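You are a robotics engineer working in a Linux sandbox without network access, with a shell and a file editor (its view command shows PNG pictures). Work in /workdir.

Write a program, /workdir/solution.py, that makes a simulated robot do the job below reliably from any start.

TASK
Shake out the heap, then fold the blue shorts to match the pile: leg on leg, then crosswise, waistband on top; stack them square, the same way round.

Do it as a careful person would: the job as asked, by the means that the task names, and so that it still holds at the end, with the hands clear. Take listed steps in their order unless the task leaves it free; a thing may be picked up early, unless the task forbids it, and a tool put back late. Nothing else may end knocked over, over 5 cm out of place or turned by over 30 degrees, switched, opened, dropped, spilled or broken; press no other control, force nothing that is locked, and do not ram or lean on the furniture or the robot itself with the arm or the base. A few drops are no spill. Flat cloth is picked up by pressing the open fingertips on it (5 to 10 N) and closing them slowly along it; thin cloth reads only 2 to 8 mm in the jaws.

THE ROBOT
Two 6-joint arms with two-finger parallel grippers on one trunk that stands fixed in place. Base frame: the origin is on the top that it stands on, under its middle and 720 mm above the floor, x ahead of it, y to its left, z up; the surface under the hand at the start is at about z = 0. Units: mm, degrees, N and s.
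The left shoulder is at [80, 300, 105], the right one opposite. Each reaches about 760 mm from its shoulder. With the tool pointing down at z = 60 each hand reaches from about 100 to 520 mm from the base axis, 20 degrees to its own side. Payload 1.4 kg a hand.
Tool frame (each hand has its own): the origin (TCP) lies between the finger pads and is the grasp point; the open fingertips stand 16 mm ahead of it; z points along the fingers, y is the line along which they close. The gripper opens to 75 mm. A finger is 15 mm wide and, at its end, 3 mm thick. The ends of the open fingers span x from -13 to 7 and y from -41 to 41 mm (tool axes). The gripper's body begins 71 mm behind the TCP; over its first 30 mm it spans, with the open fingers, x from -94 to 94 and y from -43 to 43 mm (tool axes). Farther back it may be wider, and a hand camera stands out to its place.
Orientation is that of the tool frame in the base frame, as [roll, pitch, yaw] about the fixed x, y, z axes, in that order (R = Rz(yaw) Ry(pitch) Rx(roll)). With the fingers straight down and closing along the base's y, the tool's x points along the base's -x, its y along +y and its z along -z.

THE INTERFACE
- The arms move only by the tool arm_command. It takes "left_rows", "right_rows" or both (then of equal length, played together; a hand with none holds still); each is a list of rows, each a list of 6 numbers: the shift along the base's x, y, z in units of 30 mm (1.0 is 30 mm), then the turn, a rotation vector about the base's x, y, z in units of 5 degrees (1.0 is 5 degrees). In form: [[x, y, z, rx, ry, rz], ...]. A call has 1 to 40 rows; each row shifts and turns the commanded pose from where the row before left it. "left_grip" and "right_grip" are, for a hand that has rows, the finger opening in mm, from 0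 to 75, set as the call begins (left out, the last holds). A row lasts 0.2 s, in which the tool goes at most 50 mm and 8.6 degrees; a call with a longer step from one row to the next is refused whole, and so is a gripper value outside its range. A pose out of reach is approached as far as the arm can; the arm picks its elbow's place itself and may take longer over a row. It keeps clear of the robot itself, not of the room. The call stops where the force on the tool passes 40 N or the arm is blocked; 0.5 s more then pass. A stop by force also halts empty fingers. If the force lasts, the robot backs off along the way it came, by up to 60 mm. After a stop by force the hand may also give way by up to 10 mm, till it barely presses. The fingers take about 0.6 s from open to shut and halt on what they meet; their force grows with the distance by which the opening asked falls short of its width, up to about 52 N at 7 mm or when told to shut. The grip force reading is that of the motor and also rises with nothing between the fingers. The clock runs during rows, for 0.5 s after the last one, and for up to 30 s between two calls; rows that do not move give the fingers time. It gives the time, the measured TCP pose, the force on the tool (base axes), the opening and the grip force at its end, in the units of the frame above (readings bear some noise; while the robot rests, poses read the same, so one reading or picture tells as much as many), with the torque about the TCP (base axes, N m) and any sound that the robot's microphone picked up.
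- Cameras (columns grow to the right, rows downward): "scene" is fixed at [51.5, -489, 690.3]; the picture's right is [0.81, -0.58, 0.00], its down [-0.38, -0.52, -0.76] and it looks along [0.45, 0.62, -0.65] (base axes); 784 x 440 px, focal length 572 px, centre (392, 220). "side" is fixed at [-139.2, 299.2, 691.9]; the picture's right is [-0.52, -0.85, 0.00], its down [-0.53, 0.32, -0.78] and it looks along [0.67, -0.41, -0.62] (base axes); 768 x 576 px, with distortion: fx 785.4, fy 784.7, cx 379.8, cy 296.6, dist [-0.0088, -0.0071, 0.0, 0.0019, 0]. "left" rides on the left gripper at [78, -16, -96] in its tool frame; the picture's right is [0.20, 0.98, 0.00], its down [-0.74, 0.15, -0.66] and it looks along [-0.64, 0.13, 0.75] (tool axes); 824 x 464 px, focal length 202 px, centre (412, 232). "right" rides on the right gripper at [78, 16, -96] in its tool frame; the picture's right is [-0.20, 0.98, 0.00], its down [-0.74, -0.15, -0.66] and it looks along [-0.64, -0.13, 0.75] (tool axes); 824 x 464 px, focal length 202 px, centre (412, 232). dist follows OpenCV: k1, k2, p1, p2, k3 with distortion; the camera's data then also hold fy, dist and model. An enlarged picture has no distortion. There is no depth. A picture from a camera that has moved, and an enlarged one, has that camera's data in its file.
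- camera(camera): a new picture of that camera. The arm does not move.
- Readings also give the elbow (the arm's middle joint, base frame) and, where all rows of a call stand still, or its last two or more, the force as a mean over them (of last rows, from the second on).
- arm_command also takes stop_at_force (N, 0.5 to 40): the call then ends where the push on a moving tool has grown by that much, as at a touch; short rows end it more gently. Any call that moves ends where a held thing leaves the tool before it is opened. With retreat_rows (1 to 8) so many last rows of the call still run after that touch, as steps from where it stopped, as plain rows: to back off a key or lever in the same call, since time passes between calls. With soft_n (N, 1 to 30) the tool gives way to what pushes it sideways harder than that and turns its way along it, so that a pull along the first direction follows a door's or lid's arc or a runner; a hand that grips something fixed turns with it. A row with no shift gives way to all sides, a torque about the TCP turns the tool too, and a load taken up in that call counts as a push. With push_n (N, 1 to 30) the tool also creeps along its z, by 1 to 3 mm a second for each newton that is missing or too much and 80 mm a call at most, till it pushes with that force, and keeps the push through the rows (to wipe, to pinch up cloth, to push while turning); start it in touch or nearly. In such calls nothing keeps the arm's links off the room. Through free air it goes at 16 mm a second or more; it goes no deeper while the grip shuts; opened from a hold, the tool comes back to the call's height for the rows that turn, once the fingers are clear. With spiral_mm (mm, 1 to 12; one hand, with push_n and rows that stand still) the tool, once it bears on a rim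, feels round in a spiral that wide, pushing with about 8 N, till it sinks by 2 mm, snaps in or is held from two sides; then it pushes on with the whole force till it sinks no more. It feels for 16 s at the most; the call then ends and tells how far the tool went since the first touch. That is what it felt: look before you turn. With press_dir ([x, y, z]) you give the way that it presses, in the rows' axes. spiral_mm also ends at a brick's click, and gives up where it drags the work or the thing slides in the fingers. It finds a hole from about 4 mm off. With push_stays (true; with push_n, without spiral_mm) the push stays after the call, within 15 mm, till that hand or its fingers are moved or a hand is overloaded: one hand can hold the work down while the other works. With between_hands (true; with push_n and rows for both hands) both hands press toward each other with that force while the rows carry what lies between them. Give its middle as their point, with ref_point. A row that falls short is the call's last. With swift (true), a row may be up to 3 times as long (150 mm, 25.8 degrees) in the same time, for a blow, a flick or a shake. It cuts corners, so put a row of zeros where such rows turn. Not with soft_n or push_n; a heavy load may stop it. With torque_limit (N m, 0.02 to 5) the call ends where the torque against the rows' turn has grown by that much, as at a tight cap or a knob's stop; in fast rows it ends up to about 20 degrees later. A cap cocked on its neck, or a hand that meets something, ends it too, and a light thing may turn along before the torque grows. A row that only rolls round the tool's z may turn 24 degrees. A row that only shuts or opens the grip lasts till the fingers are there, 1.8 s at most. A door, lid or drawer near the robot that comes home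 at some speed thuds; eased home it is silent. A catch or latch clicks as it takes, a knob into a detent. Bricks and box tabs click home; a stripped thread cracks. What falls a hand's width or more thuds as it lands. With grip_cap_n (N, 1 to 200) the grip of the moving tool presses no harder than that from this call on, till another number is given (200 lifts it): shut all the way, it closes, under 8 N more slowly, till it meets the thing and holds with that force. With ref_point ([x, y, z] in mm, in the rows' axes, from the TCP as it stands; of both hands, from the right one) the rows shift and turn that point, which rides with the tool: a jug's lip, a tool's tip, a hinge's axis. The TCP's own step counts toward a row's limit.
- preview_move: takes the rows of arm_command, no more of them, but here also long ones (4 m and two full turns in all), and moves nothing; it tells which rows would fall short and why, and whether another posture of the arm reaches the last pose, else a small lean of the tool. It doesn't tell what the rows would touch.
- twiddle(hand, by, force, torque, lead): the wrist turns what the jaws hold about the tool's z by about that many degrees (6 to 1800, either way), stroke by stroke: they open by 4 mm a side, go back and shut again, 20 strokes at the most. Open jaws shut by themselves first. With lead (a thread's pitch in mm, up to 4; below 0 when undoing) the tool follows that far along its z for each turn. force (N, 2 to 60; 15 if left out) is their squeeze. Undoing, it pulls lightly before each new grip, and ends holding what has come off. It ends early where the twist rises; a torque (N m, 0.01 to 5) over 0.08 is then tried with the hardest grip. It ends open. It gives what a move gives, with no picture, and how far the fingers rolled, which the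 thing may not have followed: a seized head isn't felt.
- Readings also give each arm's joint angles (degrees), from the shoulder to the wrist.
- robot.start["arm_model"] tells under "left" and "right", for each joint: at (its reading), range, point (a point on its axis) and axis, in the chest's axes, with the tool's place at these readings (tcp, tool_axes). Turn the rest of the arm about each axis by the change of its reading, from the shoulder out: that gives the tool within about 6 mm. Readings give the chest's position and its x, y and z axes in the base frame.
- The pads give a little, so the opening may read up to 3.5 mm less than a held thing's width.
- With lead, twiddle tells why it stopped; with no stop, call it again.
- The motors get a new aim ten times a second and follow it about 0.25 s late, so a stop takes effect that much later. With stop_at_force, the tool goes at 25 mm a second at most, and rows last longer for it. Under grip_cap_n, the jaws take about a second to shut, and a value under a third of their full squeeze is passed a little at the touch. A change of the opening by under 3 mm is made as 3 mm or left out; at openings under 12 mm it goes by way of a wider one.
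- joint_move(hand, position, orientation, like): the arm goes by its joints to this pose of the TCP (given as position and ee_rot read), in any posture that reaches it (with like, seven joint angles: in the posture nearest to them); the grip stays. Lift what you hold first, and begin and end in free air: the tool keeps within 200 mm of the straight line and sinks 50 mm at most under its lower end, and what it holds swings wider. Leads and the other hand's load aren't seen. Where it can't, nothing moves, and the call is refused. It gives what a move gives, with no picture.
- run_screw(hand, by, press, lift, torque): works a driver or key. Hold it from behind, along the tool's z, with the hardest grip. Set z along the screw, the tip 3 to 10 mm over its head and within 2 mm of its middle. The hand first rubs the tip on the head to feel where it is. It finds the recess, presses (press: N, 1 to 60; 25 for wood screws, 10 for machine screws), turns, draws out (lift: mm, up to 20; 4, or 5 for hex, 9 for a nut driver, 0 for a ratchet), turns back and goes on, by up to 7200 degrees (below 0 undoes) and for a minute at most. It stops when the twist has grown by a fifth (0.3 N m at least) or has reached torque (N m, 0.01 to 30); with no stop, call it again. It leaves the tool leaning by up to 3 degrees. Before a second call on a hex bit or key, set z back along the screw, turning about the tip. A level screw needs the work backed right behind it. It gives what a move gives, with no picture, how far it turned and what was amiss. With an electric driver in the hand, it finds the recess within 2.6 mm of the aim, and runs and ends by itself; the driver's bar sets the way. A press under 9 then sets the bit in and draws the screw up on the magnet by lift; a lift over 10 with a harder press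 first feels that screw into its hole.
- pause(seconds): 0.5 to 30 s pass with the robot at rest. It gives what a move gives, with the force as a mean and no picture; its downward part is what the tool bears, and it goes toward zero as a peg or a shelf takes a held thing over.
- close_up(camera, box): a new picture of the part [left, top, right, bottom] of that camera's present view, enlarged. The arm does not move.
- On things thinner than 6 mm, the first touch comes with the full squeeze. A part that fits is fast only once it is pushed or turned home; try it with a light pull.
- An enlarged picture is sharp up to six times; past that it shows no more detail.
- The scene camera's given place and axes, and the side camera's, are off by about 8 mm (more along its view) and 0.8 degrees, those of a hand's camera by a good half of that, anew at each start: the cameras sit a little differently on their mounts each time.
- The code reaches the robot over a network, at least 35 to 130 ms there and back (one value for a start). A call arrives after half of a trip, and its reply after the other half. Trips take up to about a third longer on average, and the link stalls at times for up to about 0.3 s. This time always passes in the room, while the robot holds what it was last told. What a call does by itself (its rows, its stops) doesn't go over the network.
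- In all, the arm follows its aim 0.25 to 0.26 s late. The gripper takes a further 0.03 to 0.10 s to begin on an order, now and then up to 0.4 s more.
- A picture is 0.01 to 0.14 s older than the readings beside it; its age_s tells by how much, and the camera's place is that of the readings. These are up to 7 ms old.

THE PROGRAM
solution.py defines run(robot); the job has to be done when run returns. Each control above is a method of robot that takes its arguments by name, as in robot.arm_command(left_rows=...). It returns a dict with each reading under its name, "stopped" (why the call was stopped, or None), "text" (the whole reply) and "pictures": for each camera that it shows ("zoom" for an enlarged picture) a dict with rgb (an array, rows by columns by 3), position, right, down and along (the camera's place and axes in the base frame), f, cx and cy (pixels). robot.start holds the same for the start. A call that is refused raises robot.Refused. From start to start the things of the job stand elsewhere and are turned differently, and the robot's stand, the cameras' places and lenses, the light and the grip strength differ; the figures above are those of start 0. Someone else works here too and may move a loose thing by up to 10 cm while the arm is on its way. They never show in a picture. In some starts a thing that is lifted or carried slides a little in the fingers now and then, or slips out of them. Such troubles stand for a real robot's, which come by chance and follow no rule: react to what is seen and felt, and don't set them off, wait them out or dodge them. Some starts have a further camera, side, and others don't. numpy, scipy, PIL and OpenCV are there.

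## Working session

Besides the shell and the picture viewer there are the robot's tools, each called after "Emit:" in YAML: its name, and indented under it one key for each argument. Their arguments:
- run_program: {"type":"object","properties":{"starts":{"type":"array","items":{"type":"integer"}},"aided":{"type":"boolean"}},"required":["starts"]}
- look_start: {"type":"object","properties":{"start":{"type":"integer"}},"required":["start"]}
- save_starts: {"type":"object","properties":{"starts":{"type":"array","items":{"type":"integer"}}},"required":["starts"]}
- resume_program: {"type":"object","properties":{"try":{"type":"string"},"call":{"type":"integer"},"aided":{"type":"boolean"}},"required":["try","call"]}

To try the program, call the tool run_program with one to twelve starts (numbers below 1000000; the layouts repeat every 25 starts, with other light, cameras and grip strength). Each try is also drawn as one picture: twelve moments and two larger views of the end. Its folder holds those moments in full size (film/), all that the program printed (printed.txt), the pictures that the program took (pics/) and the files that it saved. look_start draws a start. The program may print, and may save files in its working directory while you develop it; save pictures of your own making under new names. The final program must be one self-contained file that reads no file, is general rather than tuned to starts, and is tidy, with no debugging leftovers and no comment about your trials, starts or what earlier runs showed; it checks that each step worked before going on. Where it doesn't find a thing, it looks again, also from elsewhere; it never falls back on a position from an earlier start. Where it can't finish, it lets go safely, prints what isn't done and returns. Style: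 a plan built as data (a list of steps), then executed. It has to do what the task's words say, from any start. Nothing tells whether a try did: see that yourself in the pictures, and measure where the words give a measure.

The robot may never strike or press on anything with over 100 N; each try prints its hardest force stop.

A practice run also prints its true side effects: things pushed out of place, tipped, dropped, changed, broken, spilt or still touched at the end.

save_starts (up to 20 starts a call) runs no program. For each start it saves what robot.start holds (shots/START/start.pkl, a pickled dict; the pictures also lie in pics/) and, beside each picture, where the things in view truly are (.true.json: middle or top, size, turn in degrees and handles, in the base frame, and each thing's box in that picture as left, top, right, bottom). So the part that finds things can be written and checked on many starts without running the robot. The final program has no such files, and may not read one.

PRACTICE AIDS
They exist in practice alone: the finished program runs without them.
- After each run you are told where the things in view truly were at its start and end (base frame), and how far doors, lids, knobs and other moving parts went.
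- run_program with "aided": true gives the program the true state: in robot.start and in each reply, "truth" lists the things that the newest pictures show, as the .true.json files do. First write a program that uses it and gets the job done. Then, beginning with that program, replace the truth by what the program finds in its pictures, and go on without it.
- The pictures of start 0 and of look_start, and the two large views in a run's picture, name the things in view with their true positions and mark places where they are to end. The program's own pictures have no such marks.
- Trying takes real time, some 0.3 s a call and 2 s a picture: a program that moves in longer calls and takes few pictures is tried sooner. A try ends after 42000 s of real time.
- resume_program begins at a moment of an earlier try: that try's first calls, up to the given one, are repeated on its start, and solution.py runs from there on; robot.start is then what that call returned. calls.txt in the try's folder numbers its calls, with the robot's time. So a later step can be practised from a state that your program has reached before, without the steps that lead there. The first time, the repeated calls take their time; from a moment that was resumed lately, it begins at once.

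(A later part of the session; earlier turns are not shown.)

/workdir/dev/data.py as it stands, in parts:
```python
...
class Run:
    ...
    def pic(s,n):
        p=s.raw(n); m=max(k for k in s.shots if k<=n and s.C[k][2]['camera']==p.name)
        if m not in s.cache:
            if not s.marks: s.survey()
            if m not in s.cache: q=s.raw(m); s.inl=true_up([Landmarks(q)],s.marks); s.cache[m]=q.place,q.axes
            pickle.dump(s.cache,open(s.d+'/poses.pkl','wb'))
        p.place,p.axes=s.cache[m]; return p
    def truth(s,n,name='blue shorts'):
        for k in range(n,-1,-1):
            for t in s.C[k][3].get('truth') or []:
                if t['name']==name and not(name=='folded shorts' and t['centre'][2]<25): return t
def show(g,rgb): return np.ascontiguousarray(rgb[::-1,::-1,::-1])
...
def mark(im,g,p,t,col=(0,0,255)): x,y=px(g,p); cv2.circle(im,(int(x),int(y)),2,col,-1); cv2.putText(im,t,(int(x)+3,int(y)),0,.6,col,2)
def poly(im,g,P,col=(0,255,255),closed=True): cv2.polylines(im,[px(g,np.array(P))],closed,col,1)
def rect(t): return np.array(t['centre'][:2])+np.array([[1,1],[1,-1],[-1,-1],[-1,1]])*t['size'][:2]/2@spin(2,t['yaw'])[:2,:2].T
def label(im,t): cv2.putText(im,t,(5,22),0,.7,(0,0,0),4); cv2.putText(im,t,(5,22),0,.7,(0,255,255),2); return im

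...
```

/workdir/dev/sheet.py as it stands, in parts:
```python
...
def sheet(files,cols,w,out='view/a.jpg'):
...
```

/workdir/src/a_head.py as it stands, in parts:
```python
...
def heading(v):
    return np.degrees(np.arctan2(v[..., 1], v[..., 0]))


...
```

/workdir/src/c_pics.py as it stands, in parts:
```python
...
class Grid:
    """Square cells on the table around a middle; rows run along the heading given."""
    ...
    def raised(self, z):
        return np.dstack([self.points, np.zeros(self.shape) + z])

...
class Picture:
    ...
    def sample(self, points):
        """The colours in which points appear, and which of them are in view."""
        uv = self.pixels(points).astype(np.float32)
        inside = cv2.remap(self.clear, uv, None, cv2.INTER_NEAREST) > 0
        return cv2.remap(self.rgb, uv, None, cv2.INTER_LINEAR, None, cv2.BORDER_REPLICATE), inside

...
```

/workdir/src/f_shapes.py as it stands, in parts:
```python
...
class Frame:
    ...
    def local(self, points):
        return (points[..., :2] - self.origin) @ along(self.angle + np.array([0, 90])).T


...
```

View /workdir/view/c.jpg

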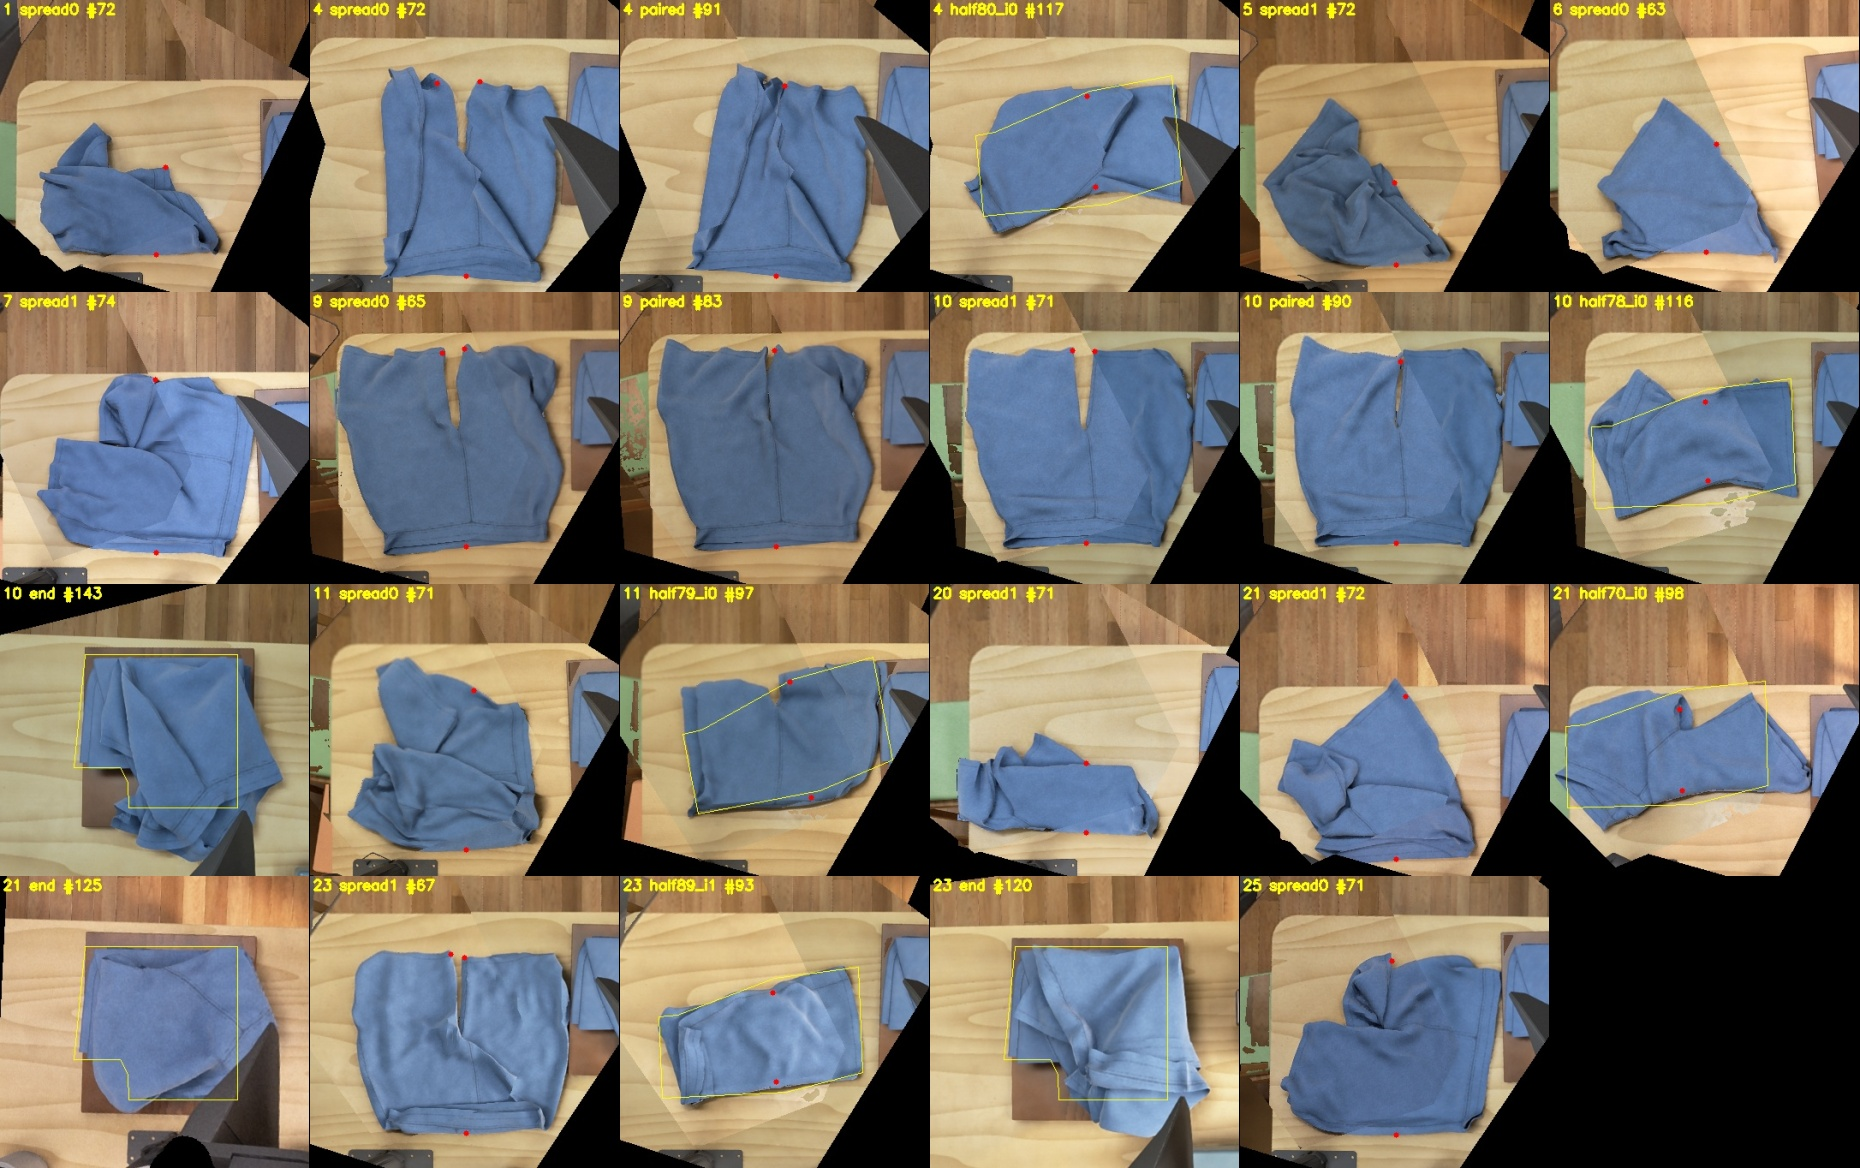

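View /workdir/view/a.jpg

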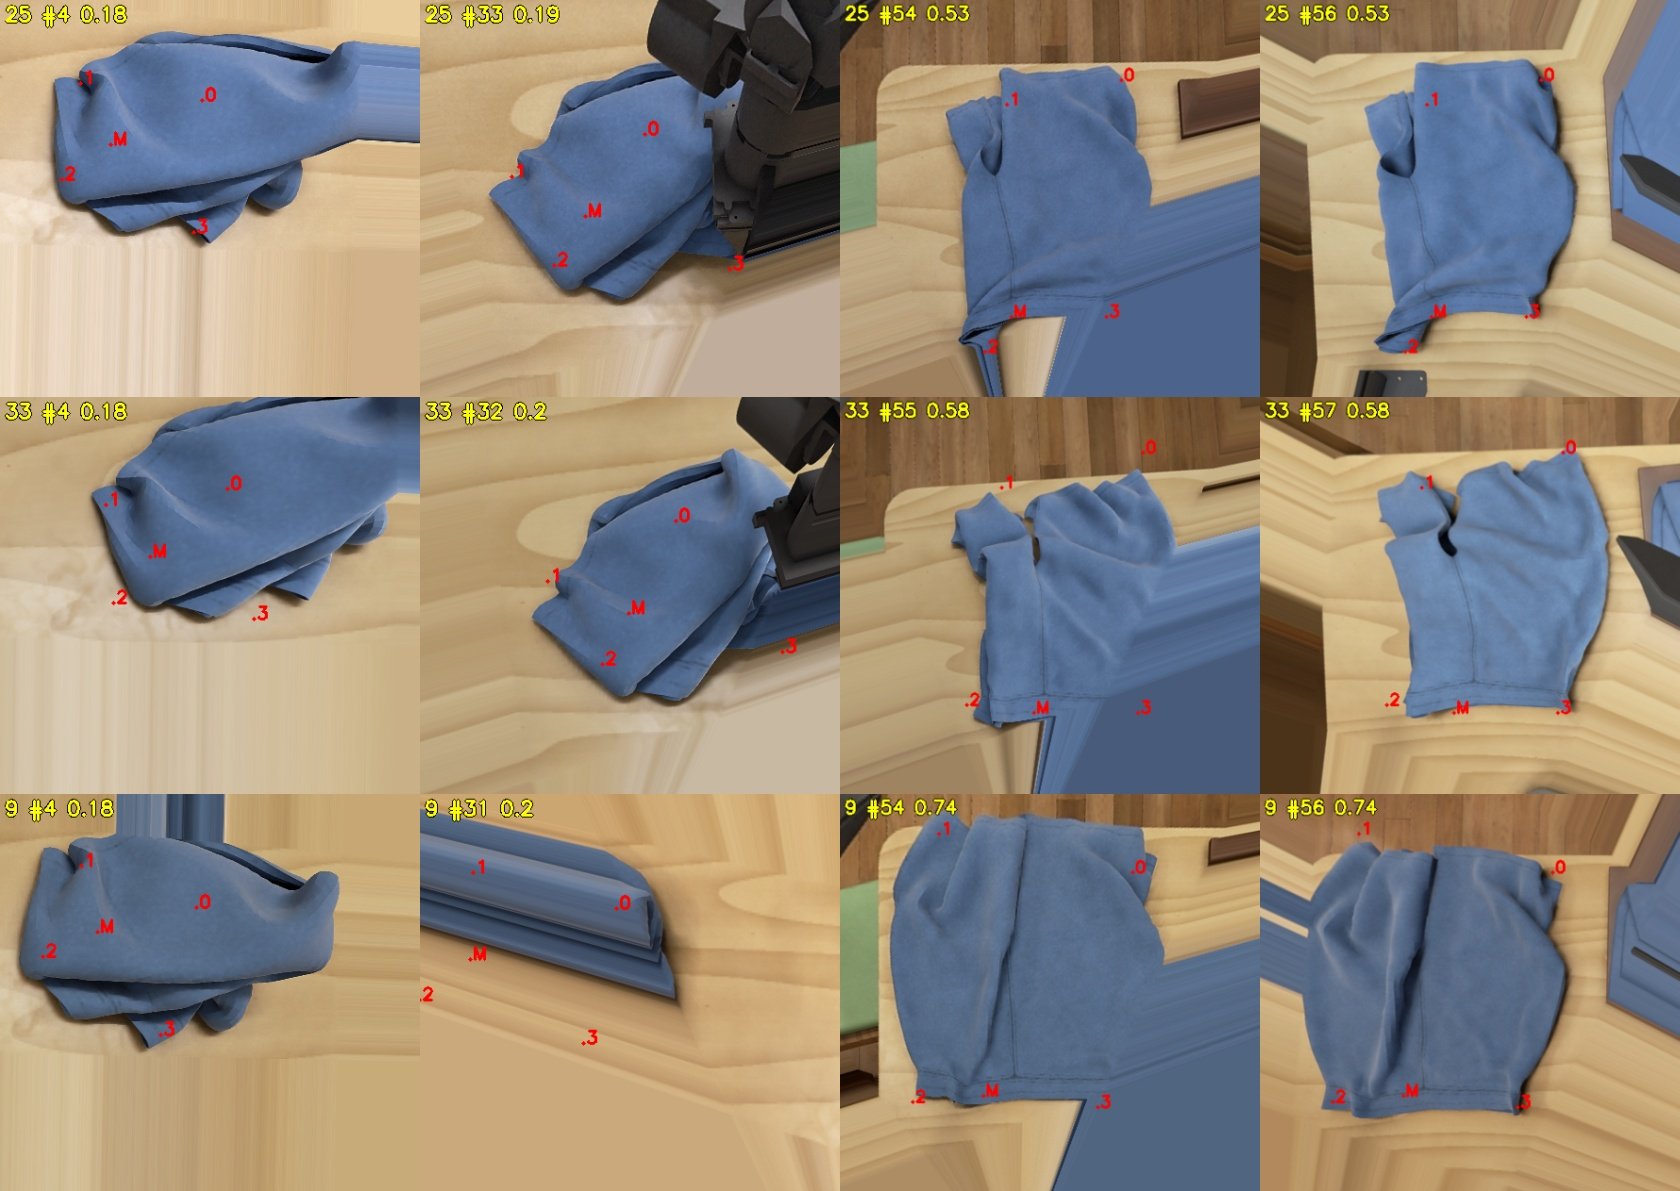

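```bash
cd /workdir && for s in 10 23; do echo == $s; sed -n '/^I \[/,$p' runs/012_start$s/log.txt | grep -v close_up | sed 's/real=[0-9]* cpu=[0-9.]* //; s/t=None //' | cut -c1-215 | tail -62 | awk '!/camera (left|right)/ || (c++%3==0)'; done
```

```text
== 10
pinch 38.5 [[-44.0, -3.0, 134.0, 51.0, 2.0, -43.0], [37.0, 69.0, 30.0, 40.0, 3.0, 5.0]] {0: (array([170., 142.,   0.]), 0, -1), 1: (array([583.,  93.,   0.]), 0, 31)}
#91 t=138.8 11 {'left_grip': 40, 'right_grip': np.float64(60.0), 'swift': True} L[171. 144.  77.] F[-1.  0.  1.] w40.0 R[563.  95.  75.] F[-3. -3.  1.] w59.5 
#92 t=139.9 1  L[171. 140.  72.] F[0. 0. 0.] w40.0 R[575.  90.  64.] F[0. 0. 1.] w59.5 
#93 camera left ([[565, -95, 2], [621, 331, 13], [165, 283, 31], [151, -51, 3], [149, 142, 2]], 0.84, 34.0)
shift 0 [2. 4.] 0.014
shift 1 [24.  4.] 0.104
#95 t=141.5 4  L[171. 143.  42.] F[ 0. -0.  1.] w40.0 R[598.  87.  32.] F[-1. -3.  0.] w59.5 
#96 t=142.2 1  L[172. 142.  41.] F[-1. -0.  0.] w40.0 R[600.  93.  34.] F[-2. -1. -0.] w59.5 
#97 t=143.0 1  L[172. 142.  41.] F[ 0. -1.  1.] w40.0 R[598.  95.  34.] F[ 0. -1.  0.] w59.5 
#98 t=145.2 8  L[170. 145.  19.] F[-0. -1. 11.] w39.9 R[594.  91.  18.] F[1. 1. 7.] w59.5 
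pressed {0: array([-2.6, -0.8,  2.7]), 1: array([-2.9,  0.2,  6.4])}
#99 t=150.8 1 {'left_grip': 0, 'right_grip': 0, 'grip_cap_n': 50} L[169. 149.  18.] F[ 0.  0. 14.] w3.2 R[591.  98.  18.] F[-2. -1.  7.] w1.7 
#101 camera right ([[565, -95, 2], [628, 321, 12], [166, 273, 33], [150, -49, 3], [148, 134, 2]], 0.83, 33.0)
#102 t=152.9 7  L[171. 147.  59.] F[ 0. -0. -0.] w2.3 R[590.  96.  27.] F[ 2.  2. -1.] w1.6 
#103 t=157.0 17 {'swift': True} L[378. 362. 396.] F[-1. -1. -4.] w2.3 R[386. -87. 397.] F[1. 1. 1.] w1.6 
#104 t=159.2 8 {'swift': True} L[373. 362. 387.] F[-1. -1. -2.] w2.3 R[380. -91. 394.] F[ 0.  1. -2.] w1.6 
span 448.16289134428985
#105 camera scene ([[325, -26, 5], [327, -89, 159], [384, 335, 242], [407, 330, 139], [416, 248, 70]], 0.2, 403.0)
#108 t=165.1 24 {'swift': True} L[207. 334.  30.] F[ 0. -0. -1.] w2.3 R[ 291. -111.   30.] F[2. 1. 1.] w1.4 
#109 t=166.0 1 {'left_grip': 25, 'right_grip': 25} L[200. 334.  30.] F[-0.  1. -0.] w25.4 R[ 292. -111.   30.] F[ 0.  1. -0.] w25.4 
#110 t=169.8 16  L[170. 341. 101.] F[1. 0. 0.] w25.4 R[ 264. -120.   93.] F[-1.  0. -1.] w25.4 
#111 t=172.5 10 {'left_grip': 75, 'right_grip': 75, 'swift': True} L[250. 176. 480.] F[ 0.  0. -0.] w74.8 R[ 413. -293.  404.] F[-2.  1. -2.] w75.0 
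#112 t=173.2 1  L[252. 178. 484.] F[ 0.  2. -1.] w74.8 R[ 413. -292.  406.] F[-1.  2. -1.] w75.0 
#113 camera left ([[314, -4, 2], [520, -77, 4], [350, 344, 15], [438, 386, 3], [534, 282, 24]], 0.47, 47.0)
halved Frame(origin=array([235.3, 373.5]), angle=np.float64(-87.93346859528691)) 0.7833338548674782
pinch 4.1 [[-24.0, 36.0, 81.0, 44.0, -4.0, -12.0], [65.0, 35.0, 86.0, 39.0, 25.0, 50.0]] {0: (array([484., 114.,   0.]), -8, -12), 1: (array([299., 108.,   0.]), 2, 11)}
#117 t=178.6 13 {'left_grip': 50, 'right_grip': 50, 'swift': True} L[476. 120.  76.] F[ 0. -0.  1.] w49.8 R[281. 107.  69.] F[-0.  0.  1.] w50.1 
#118 t=179.5 1  L[480. 115.  77.] F[ 0. -1.  1.] w49.8 R[292. 107.  70.] F[-0.  1.  0.] w50.1 
shift 0 [22. -6.] 0.025
#120 camera right ([[314, -4, 2], [520, -77, 4], [350, 344, 15], [438, 386, 3], [534, 282, 24]], 0.47, 47.0)
shift 1 [-2.  0.] 0.005
#121 t=181.2 5  L[496. 106.  46.] F[0. 1. 1.] w49.8 R[293. 102.  35.] F[-1. -2. -1.] w50.1 
#122 t=182.0 1  L[498. 107.  41.] F[ 0. -0.  2.] w49.8 R[294. 106.  44.] F[-1. -2. -0.] w50.1 
#123 t=182.9 1  L[499. 108.  36.] F[-1.  1.  0.] w49.8 R[290. 103.  38.] F[-1. -2. -1.] w50.1 
#124 t=184.8 6  L[498. 109.  17.] F[-3.  3. 11.] w49.7 R[283. 107.  20.] F[-1. -4.  9.] w49.8 
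pressed {0: array([-1.4, -1.2,  2.9]), 1: array([-6.8,  0.7,  6.6])}
#125 t=190.4 1 {'left_grip': 0, 'right_grip': 0, 'grip_cap_n': 50} L[497.  99.  17.] F[-3. -0. 10.] w2.0 R[284. 111.  20.] F[-1. -1.  9.] w3.6 
#128 t=192.0 4  L[497. 104.  57.] F[ 1. -1.  0.] w2.0 R[287. 107.  54.] F[2. 2. 1.] w3.6 
span 208.6548560166924 184.49761937945794
#129 t=198.6 28 {'swift': True} L[ 286. -224.  332.] F[-0.  1. -2.] w1.8 R[ 288. -413.  322.] F[ 0.  1. -2.] w3.6 
#130 camera scene ([[294, -200, 25], [347, -254, 168], [197, -376, 100], [199, -337, 2], [235, -236, 22]], 0.14, 332.0)
#131 camera left ([[294, -200, 25], [348, -247, 167], [197, -377, 99], [199, -337, 2], [235, -236, 22]], 0.14, 332.0)
#133 t=204.8 25  L[ 536. -228.   81.] F[-4.  3. -0.] w1.8 R[ 541. -422.   80.] F[-5.  0.  0.] w3.2 
#134 t=205.5 1  L[ 542. -230.   81.] F[-0. -0.  1.] w2.0 R[ 550. -419.   77.] F[-5.  0.  0.] w3.2 
#136 camera right ([[288, -209, 26], [414, -241, 46], [322, -419, 89], [232, -406, 10], [245, -277, 57]], 0.33, 97.0)
#137 t=206.7 1 {'left_grip': 35, 'right_grip': 35} L[ 545. -230.   82.] F[ 1. -1.  1.] w34.8 R[ 562. -420.   82.] F[-3. -0. -1.] w35.4 
#138 t=209.8 12  L[ 588. -225.   99.] F[ 1. -1. -1.] w34.8 R[ 608. -419.  143.] F[-2.  1. -1.] w35.4 
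#139 t=215.0 23 {'left_grip': 75, 'right_grip': 75, 'swift': True} L[283. 478. 327.] F[1. 0. 2.] w74.9 R[ 280. -518.  345.] F[-0. -1.  1.] w75.0 
#140 t=215.7 1  L[283. 477. 327.] F[1. 1. 1.] w74.9 R[ 280. -518.  347.] F[-0. -0.  1.] w75.0 
#144 camera scene ([[287, -209, 26], [426, -230, 46], [318, -419, 88], [232, -408, 5], [243, -277, 47]], 0.34, 96.0)
== 23
pinch 10.5 [[-48.0, -2.0, 133.0, 52.0, 3.0, -47.0], [44.0, 68.0, 30.0, 43.0, 8.0, 11.0]] {0: (array([156., 130.,   0.]), 0, -1), 1: (array([534., 137.,   0.]), 0, 31)}
#68 t=112.7 12 {'left_grip': 40, 'right_grip': 75, 'swift': True} L[158. 136.  77.] F[1. 1. 0.] w40.0 R[508. 141.  75.] F[-0.  2. -0.] w75.0 
#69 t=113.5 1  L[159. 127.  71.] F[-0.  0.  1.] w40.0 R[526. 131.  72.] F[-2. -0.  1.] w75.0 
#70 camera left ([[509, -63, 1], [515, 322, 4], [189, 279, 5], [192, -56, 16], [192, 130, 19]], 0.79, 37.0)
shift 0 [-6.  0.] 0.005
shift 1 [24. 16.] 0.077
#72 t=115.3 4  L[148. 126.  41.] F[0. 0. 1.] w40.0 R[554. 139.  38.] F[-1. -1.  1.] w75.0 
#73 t=116.2 1  L[150. 128.  37.] F[ 2. -1.  0.] w40.0 R[551. 149.  37.] F[-1. -0.  1.] w75.0 
#74 t=117.0 1  L[150. 129.  37.] F[ 0. -0. -1.] w40.0 R[550. 151.  36.] F[0. 0. 0.] w75.0 
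#75 t=119.1 7  L[152. 129.  21.] F[ 0. -0.  9.] w39.8 R[550. 145.  22.] F[-1.  1. 13.] w75.0 
pressed {0: array([ 2. , -0.9,  5.3]), 1: array([ 1. ,  0.4, 11.8])}
#76 t=121.8 1 {'left_grip': 0, 'right_grip': 0, 'grip_cap_n': 50} L[152. 130.  22.] F[-0.  1. 14.] w4.2 R[546. 155.  23.] F[-1.  1.  9.] w2.3 
#78 camera right ([[509, -63, 1], [521, 314, 4], [194, 262, 6], [189, -41, 19], [181, 132, 28]], 0.75, 41.0)
#79 t=124.2 7  L[153. 131.  59.] F[ 2.  1. -1.] w4.0 R[540. 152.  33.] F[1. 2. 0.] w2.2 
#80 t=128.6 18 {'swift': True} L[382. 348. 391.] F[-0. -6. -2.] w3.6 R[381. -71. 396.] F[2. 7. 2.] w2.1 
#81 t=130.8 8 {'swift': True} L[380. 348. 388.] F[-0. -6. -2.] w3.6 R[378. -71. 393.] F[ 0.  7. -2.] w2.1 
span 413.65633018299246
#82 camera scene ([[327, 55, 7], [353, -66, 183], [419, 286, 263], [330, 332, 207], [367, 322, 388]], 0.19, 397.0)
#85 t=137.8 28 {'swift': True} L[217. 319.  30.] F[-0. -2.  1.] w3.6 R[286. -82.  36.] F[ 0.  4. -0.] w2.0 
#86 t=138.9 1 {'left_grip': 25, 'right_grip': 25} L[206. 324.  31.] F[-1. -0. -0.] w24.6 R[290. -88.  35.] F[ 1.  1. -1.] w25.0 
#87 t=142.4 14  L[176. 334. 101.] F[ 0.  0. -0.] w24.6 R[ 261. -105.   94.] F[ 0. -1. -0.] w25.0 
#88 t=145.1 10 {'left_grip': 75, 'right_grip': 75, 'swift': True} L[250. 180. 482.] F[-0. -0. -1.] w74.5 R[ 416. -297.  403.] F[-1.  2. -3.] w75.0 
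#89 t=145.9 1  L[251. 181. 484.] F[1. 2. 1.] w74.5 R[ 414. -295.  404.] F[-2.  1. -2.] w75.0 
#90 camera left ([[292, 48, 1], [495, -51, 7], [355, 288, 23], [375, 328, 15], [208, 289, 34]], 0.42, 52.0)
halved Frame(origin=array([222.5, 383.1]), angle=np.float64(-87.51021794058374)) 0.8932568647897116
pinch 2.8 [[-24.0, 33.0, 87.0, 42.0, -4.0, -13.0], [67.0, 39.0, 77.0, 53.0, 18.0, 57.0]] {0: (array([468., 126.,   0.]), -8, -10), 1: (array([261., 117.,   0.]), 2, 8)}
#94 t=151.8 13 {'left_grip': 50, 'right_grip': 50, 'swift': True} L[455. 129.  75.] F[-0. -1. -1.] w49.1 R[240. 115.  73.] F[-0.  1. -1.] w49.7 
#95 t=152.7 1  L[463. 126.  76.] F[-0. -1.  2.] w49.1 R[252. 116.  74.] F[-0. -0.  0.] w49.7 
shift 0 [  6. -14.] 0.016
#97 camera right ([[292, 48, 1], [495, -51, 7], [355, 288, 23], [375, 328, 15], [208, 289, 34]], 0.42, 52.0)
shift 1 [4. 2.] 0.013
#98 t=154.6 4  L[468. 113.  45.] F[-0. -0.  1.] w49.1 R[263. 114.  36.] F[-1. -2. -0.] w49.7 
#99 t=155.4 1  L[468. 112.  34.] F[-1.  0. -0.] w49.1 R[261. 119.  44.] F[-1. -2.  0.] w49.7 
#100 t=156.2 1  L[466. 113.  33.] F[-2.  1. -0.] w49.1 R[256. 119.  41.] F[-1. -2.  0.] w49.7 
#101 t=158.0 5  L[465. 114.  18.] F[-3.  2. 10.] w49.0 R[256. 117.  22.] F[-1. -4. 10.] w49.5 
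pressed {0: array([-3.1,  1.9,  3.5]), 1: array([-1.2, -0.9,  7.9])}
#102 t=160.0 1 {'left_grip': 0, 'right_grip': 0, 'grip_cap_n': 50} L[466. 109.  18.] F[-4.  1.  9.] w3.1 R[257. 126.  22.] F[-2. -2. 10.] w3.1 
#105 t=162.0 5  L[466. 111.  67.] F[-2.  0. -0.] w3.1 R[252. 118.  53.] F[2. 4. 1.] w3.0 
span 210.603512091009 207.2078485089139
#106 t=168.5 27 {'swift': True} L[ 282. -193.  330.] F[-0. -0. -2.] w3.0 R[ 275. -402.  331.] F[ 0.  3. -2.] w2.9 
#107 camera scene ([[336, -242, 45], [337, -220, 173], [170, -330, 109], [287, -380, 44], [209, -431, 132]], 0.16, 335.0)
#108 camera left ([[336, -242, 45], [339, -223, 174], [169, -329, 110], [287, -380, 44], [207, -431, 133]], 0.16, 335.0)
#110 t=173.7 20  L[ 532. -209.   84.] F[-2.  2. -0.] w3.0 R[ 533. -422.   82.] F[-5.  1. -1.] w2.9 
#111 t=174.5 1  L[ 543. -210.   76.] F[-1.  0.  0.] w3.0 R[ 539. -421.   79.] F[-4.  1.  1.] w2.9 
#113 camera right ([[329, -249, 44], [437, -198, 44], [382, -324, 84], [290, -398, 44], [368, -460, 65]], 0.3, 112.0)
#114 t=175.8 1 {'left_grip': 35, 'right_grip': 35} L[ 548. -208.   75.] F[-3.  3.  0.] w35.0 R[ 550. -423.   82.] F[-4. -0. -0.] w34.8 
#115 t=178.8 11  L[ 594. -207.  105.] F[-1.  1. -1.] w35.0 R[ 600. -424.  140.] F[-1. -1.  0.] w34.8 
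#116 t=184.2 23 {'left_grip': 75, 'right_grip': 75, 'swift': True} L[282. 481. 325.] F[1. 1. 1.] w75.0 R[ 278. -517.  344.] F[ 0. -2.  2.] w74.8 
#117 t=185.1 1  L[282. 480. 326.] F[ 1. -0.  2.] w75.0 R[ 278. -518.  344.] F[ 1. -1.  2.] w74.8 
#121 camera scene ([[329, -249, 44], [437, -198, 44], [380, -325, 84], [289, -398, 43], [366, -461, 62]], 0.3, 112.0)
```

```bash
cd /workdir && tail -qn1 runs/012_*/log.txt | cut -c1-40; for s in 10 21 23; do grep -o "t=[0-9.]* real=[0-9]*" runs/012_start$s/log.txt | tail -1; done; cat > /tmp/t.py <<'E'
import sys; sys.path.insert(0,'/workdir/dev')
from data import *
ims=[]
for run,s,k in [('012',11,0),('012',20,0),('012',4,0),('012',10,0),('012',7,0),('012',1,0)]:
    R=Run(run,s); n=R.zooms[k]; p=R.pic(n); t=R.truth(n); oc=np.array(t['own_corners']+[t['neck']])
    ang=heading(oc[2]-oc[3])-90; g=Grid((oc[2]+oc[3])/2,(100,150),.5,ang); im=show(g,p.sample(g.raised(5))[0]); im=np.clip(im*1.3,0,255).astype(np.uint8)
    for i,c in enumerate(oc): mark(im,g,c,'0123M'[i])
    ims.append(label(im,f'{s} cam {Frame((oc[2]+oc[3])[:2]/2,ang).local(p.place).round()}'))
sheet(ims,3,601)
E
rm -f view/a.jpg; python3 /tmp/t.py; python3 -c "
import sys; sys.path.insert(0,'/workdir/dev')
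from data import *
for s in (9,12,25,33):
    R=Run('010',s); print(s,[(n,R.C[n][2]['camera']) for n in R.shots if 18<n<48])
"
```

```text
I [190.  -21.7] [190.  -21.7]
#144 t=None real=5202 cpu=0.05 camera sc
TROUBLE the left hand holds no cloth
I [162.4   0.9] [162.4   0.9]
#126 t=None real=5529 cpu=0.05 camera sc
#121 t=None real=5067 cpu=0.05 camera sc
TROUBLE the left hand holds no cloth
TROUBLE the left hand holds no cloth
I [153.9   4.4] [153.9   4.4]
I [244.8 -22.2] [244.8 -22.2]
TROUBLE the left hand holds no cloth
TROUBLE the cloth is out of reach
t=215.7 real=5194
t=205.1 real=5520
t=185.1 real=5058
9 [(19, 'scene'), (21, 'left'), (26, 'left'), (30, 'right'), (34, 'right'), (40, 'right'), (44, 'scene'), (45, 'left'), (46, 'right')]
12 [(19, 'scene'), (22, 'left'), (26, 'left'), (30, 'right'), (34, 'right'), (39, 'right')]
25 [(19, 'scene'), (22, 'right'), (28, 'right'), (32, 'left'), (35, 'left'), (40, 'left'), (44, 'scene'), (45, 'left'), (46, 'right')]
33 [(19, 'scene'), (22, 'right'), (27, 'right'), (31, 'left'), (35, 'left'), (41, 'left'), (45, 'scene'), (46, 'left'), (47, 'right')]
```

View /workdir/view/a.jpg

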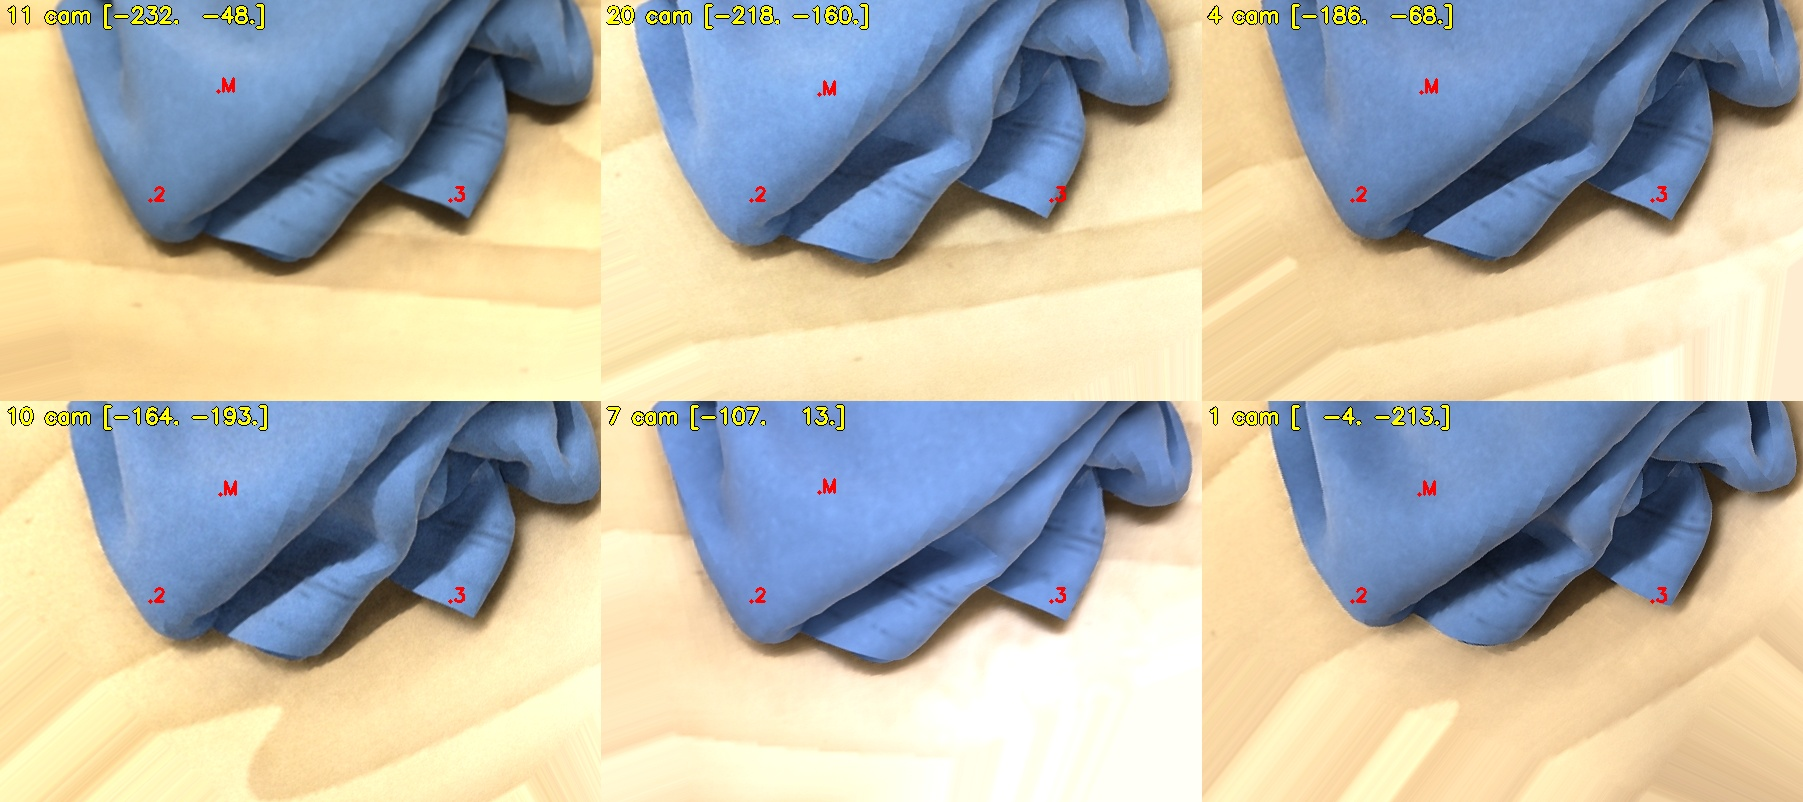

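```bash
cd /workdir && cat > /tmp/t.py <<'E'
import sys; sys.path.insert(0,'/workdir/dev')
from data import *
ims=[]
for run,s,k in [('012',11,5),('012',11,1),('012',21,3)]:
    R=Run(run,s); p=R.pic(R.shots[k]); t=R.truth(7,'folded shorts')
    g=Grid(t['centre'],(190,210),.7,t['yaw']-90); im=show(g,p.sample(g.raised(36))[0]); poly(im,g,rect(t))
    lo=[t for n in R.shots[:7] for t in R.C[n][3]['truth'] if t['name']=='folded shorts' and t['centre'][2]<25][0]; poly(im,g,rect(lo),(0,0,255)); print(lo)
    ims.append(label(im,f'{s} cam {Frame(g.middle,t["yaw"]-90).local(p.place).round()}'))
sheet(ims,3,601)
for d in sorted(glob.glob('runs/00*')):
    print(d,len(glob.glob(d+'/pics/*zoom.png')),end='; ')
E
rm -f view/a.jpg; python3 /tmp/t.py; ls view; grep -n "close_up" runs/010_start11/log.txt | head -8 | cut -c1-80
```

```text
{'name': 'folded shorts', 'centre': [407.0, -270.0, 18.0], 'size': [317.0, 278.0, 16.0], 'yaw': 91.0, 'tilt': 0, 'foot_top_z': [7.0, 28.0]}
{'name': 'folded shorts', 'centre': [407.0, -270.0, 18.0], 'size': [317.0, 278.0, 16.0], 'yaw': 91.0, 'tilt': 0, 'foot_top_z': [7.0, 28.0]}
{'name': 'folded shorts', 'centre': [319.0, -271.0, 18.0], 'size': [317.0, 278.0, 16.0], 'yaw': 89.0, 'tilt': 0, 'foot_top_z': [7.0, 28.0]}
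runs/003_start0 2; runs/004_start13 2; runs/004_start22 2; runs/004_start25 2; runs/005_start15 2; runs/005_start25 2; runs/006_start10 5; runs/006_start12 5; runs/006_start14 5; runs/006_start15 5; runs/006_start16 5; runs/006_start20 5; runs/006_start25 5; runs/006_start3 5; runs/006_start30 5; runs/006_start33 5; runs/006_start5 5; runs/006_start9 5; runs/007_start10 0; runs/008_start23 0; runs/009_start0 0; runs/009_start1 0; runs/009_start2 0; a.jpg
a.png
b.jpg
c.jpg
g_left.png
g_right.png
scenes0.jpg
scenes1.jpg
4:#4 t=None real=15 cpu=0.00 close_up left [485, 53, 664, 209] ([[508, 167, 1], 
6:#6 t=None real=17 cpu=0.00 close_up right [0, 40, 88, 210] ([[508, 167, 1], [4
10:#10 t=None real=31 cpu=0.00 close_up left [431, 165, 532, 293] ([[508, 167, 1
12:#12 t=None real=34 cpu=0.00 close_up right [62, 0, 321, 52] ([[508, 167, 1], 
16:#16 t=None real=45 cpu=0.00 close_up left [498, 86, 616, 236] ([[508, 167, 1]
18:#18 t=None real=48 cpu=0.00 close_up right [185, 48, 339, 167] ([[508, 167, 1
38:#33 t=None real=653 cpu=0.00 close_up left [713, 0, 824, 217] ([[356, 6, 129]
42:#37 t=None real=756 cpu=0.00 close_up left [137, 169, 515, 463] ([[349, 11, 1
```

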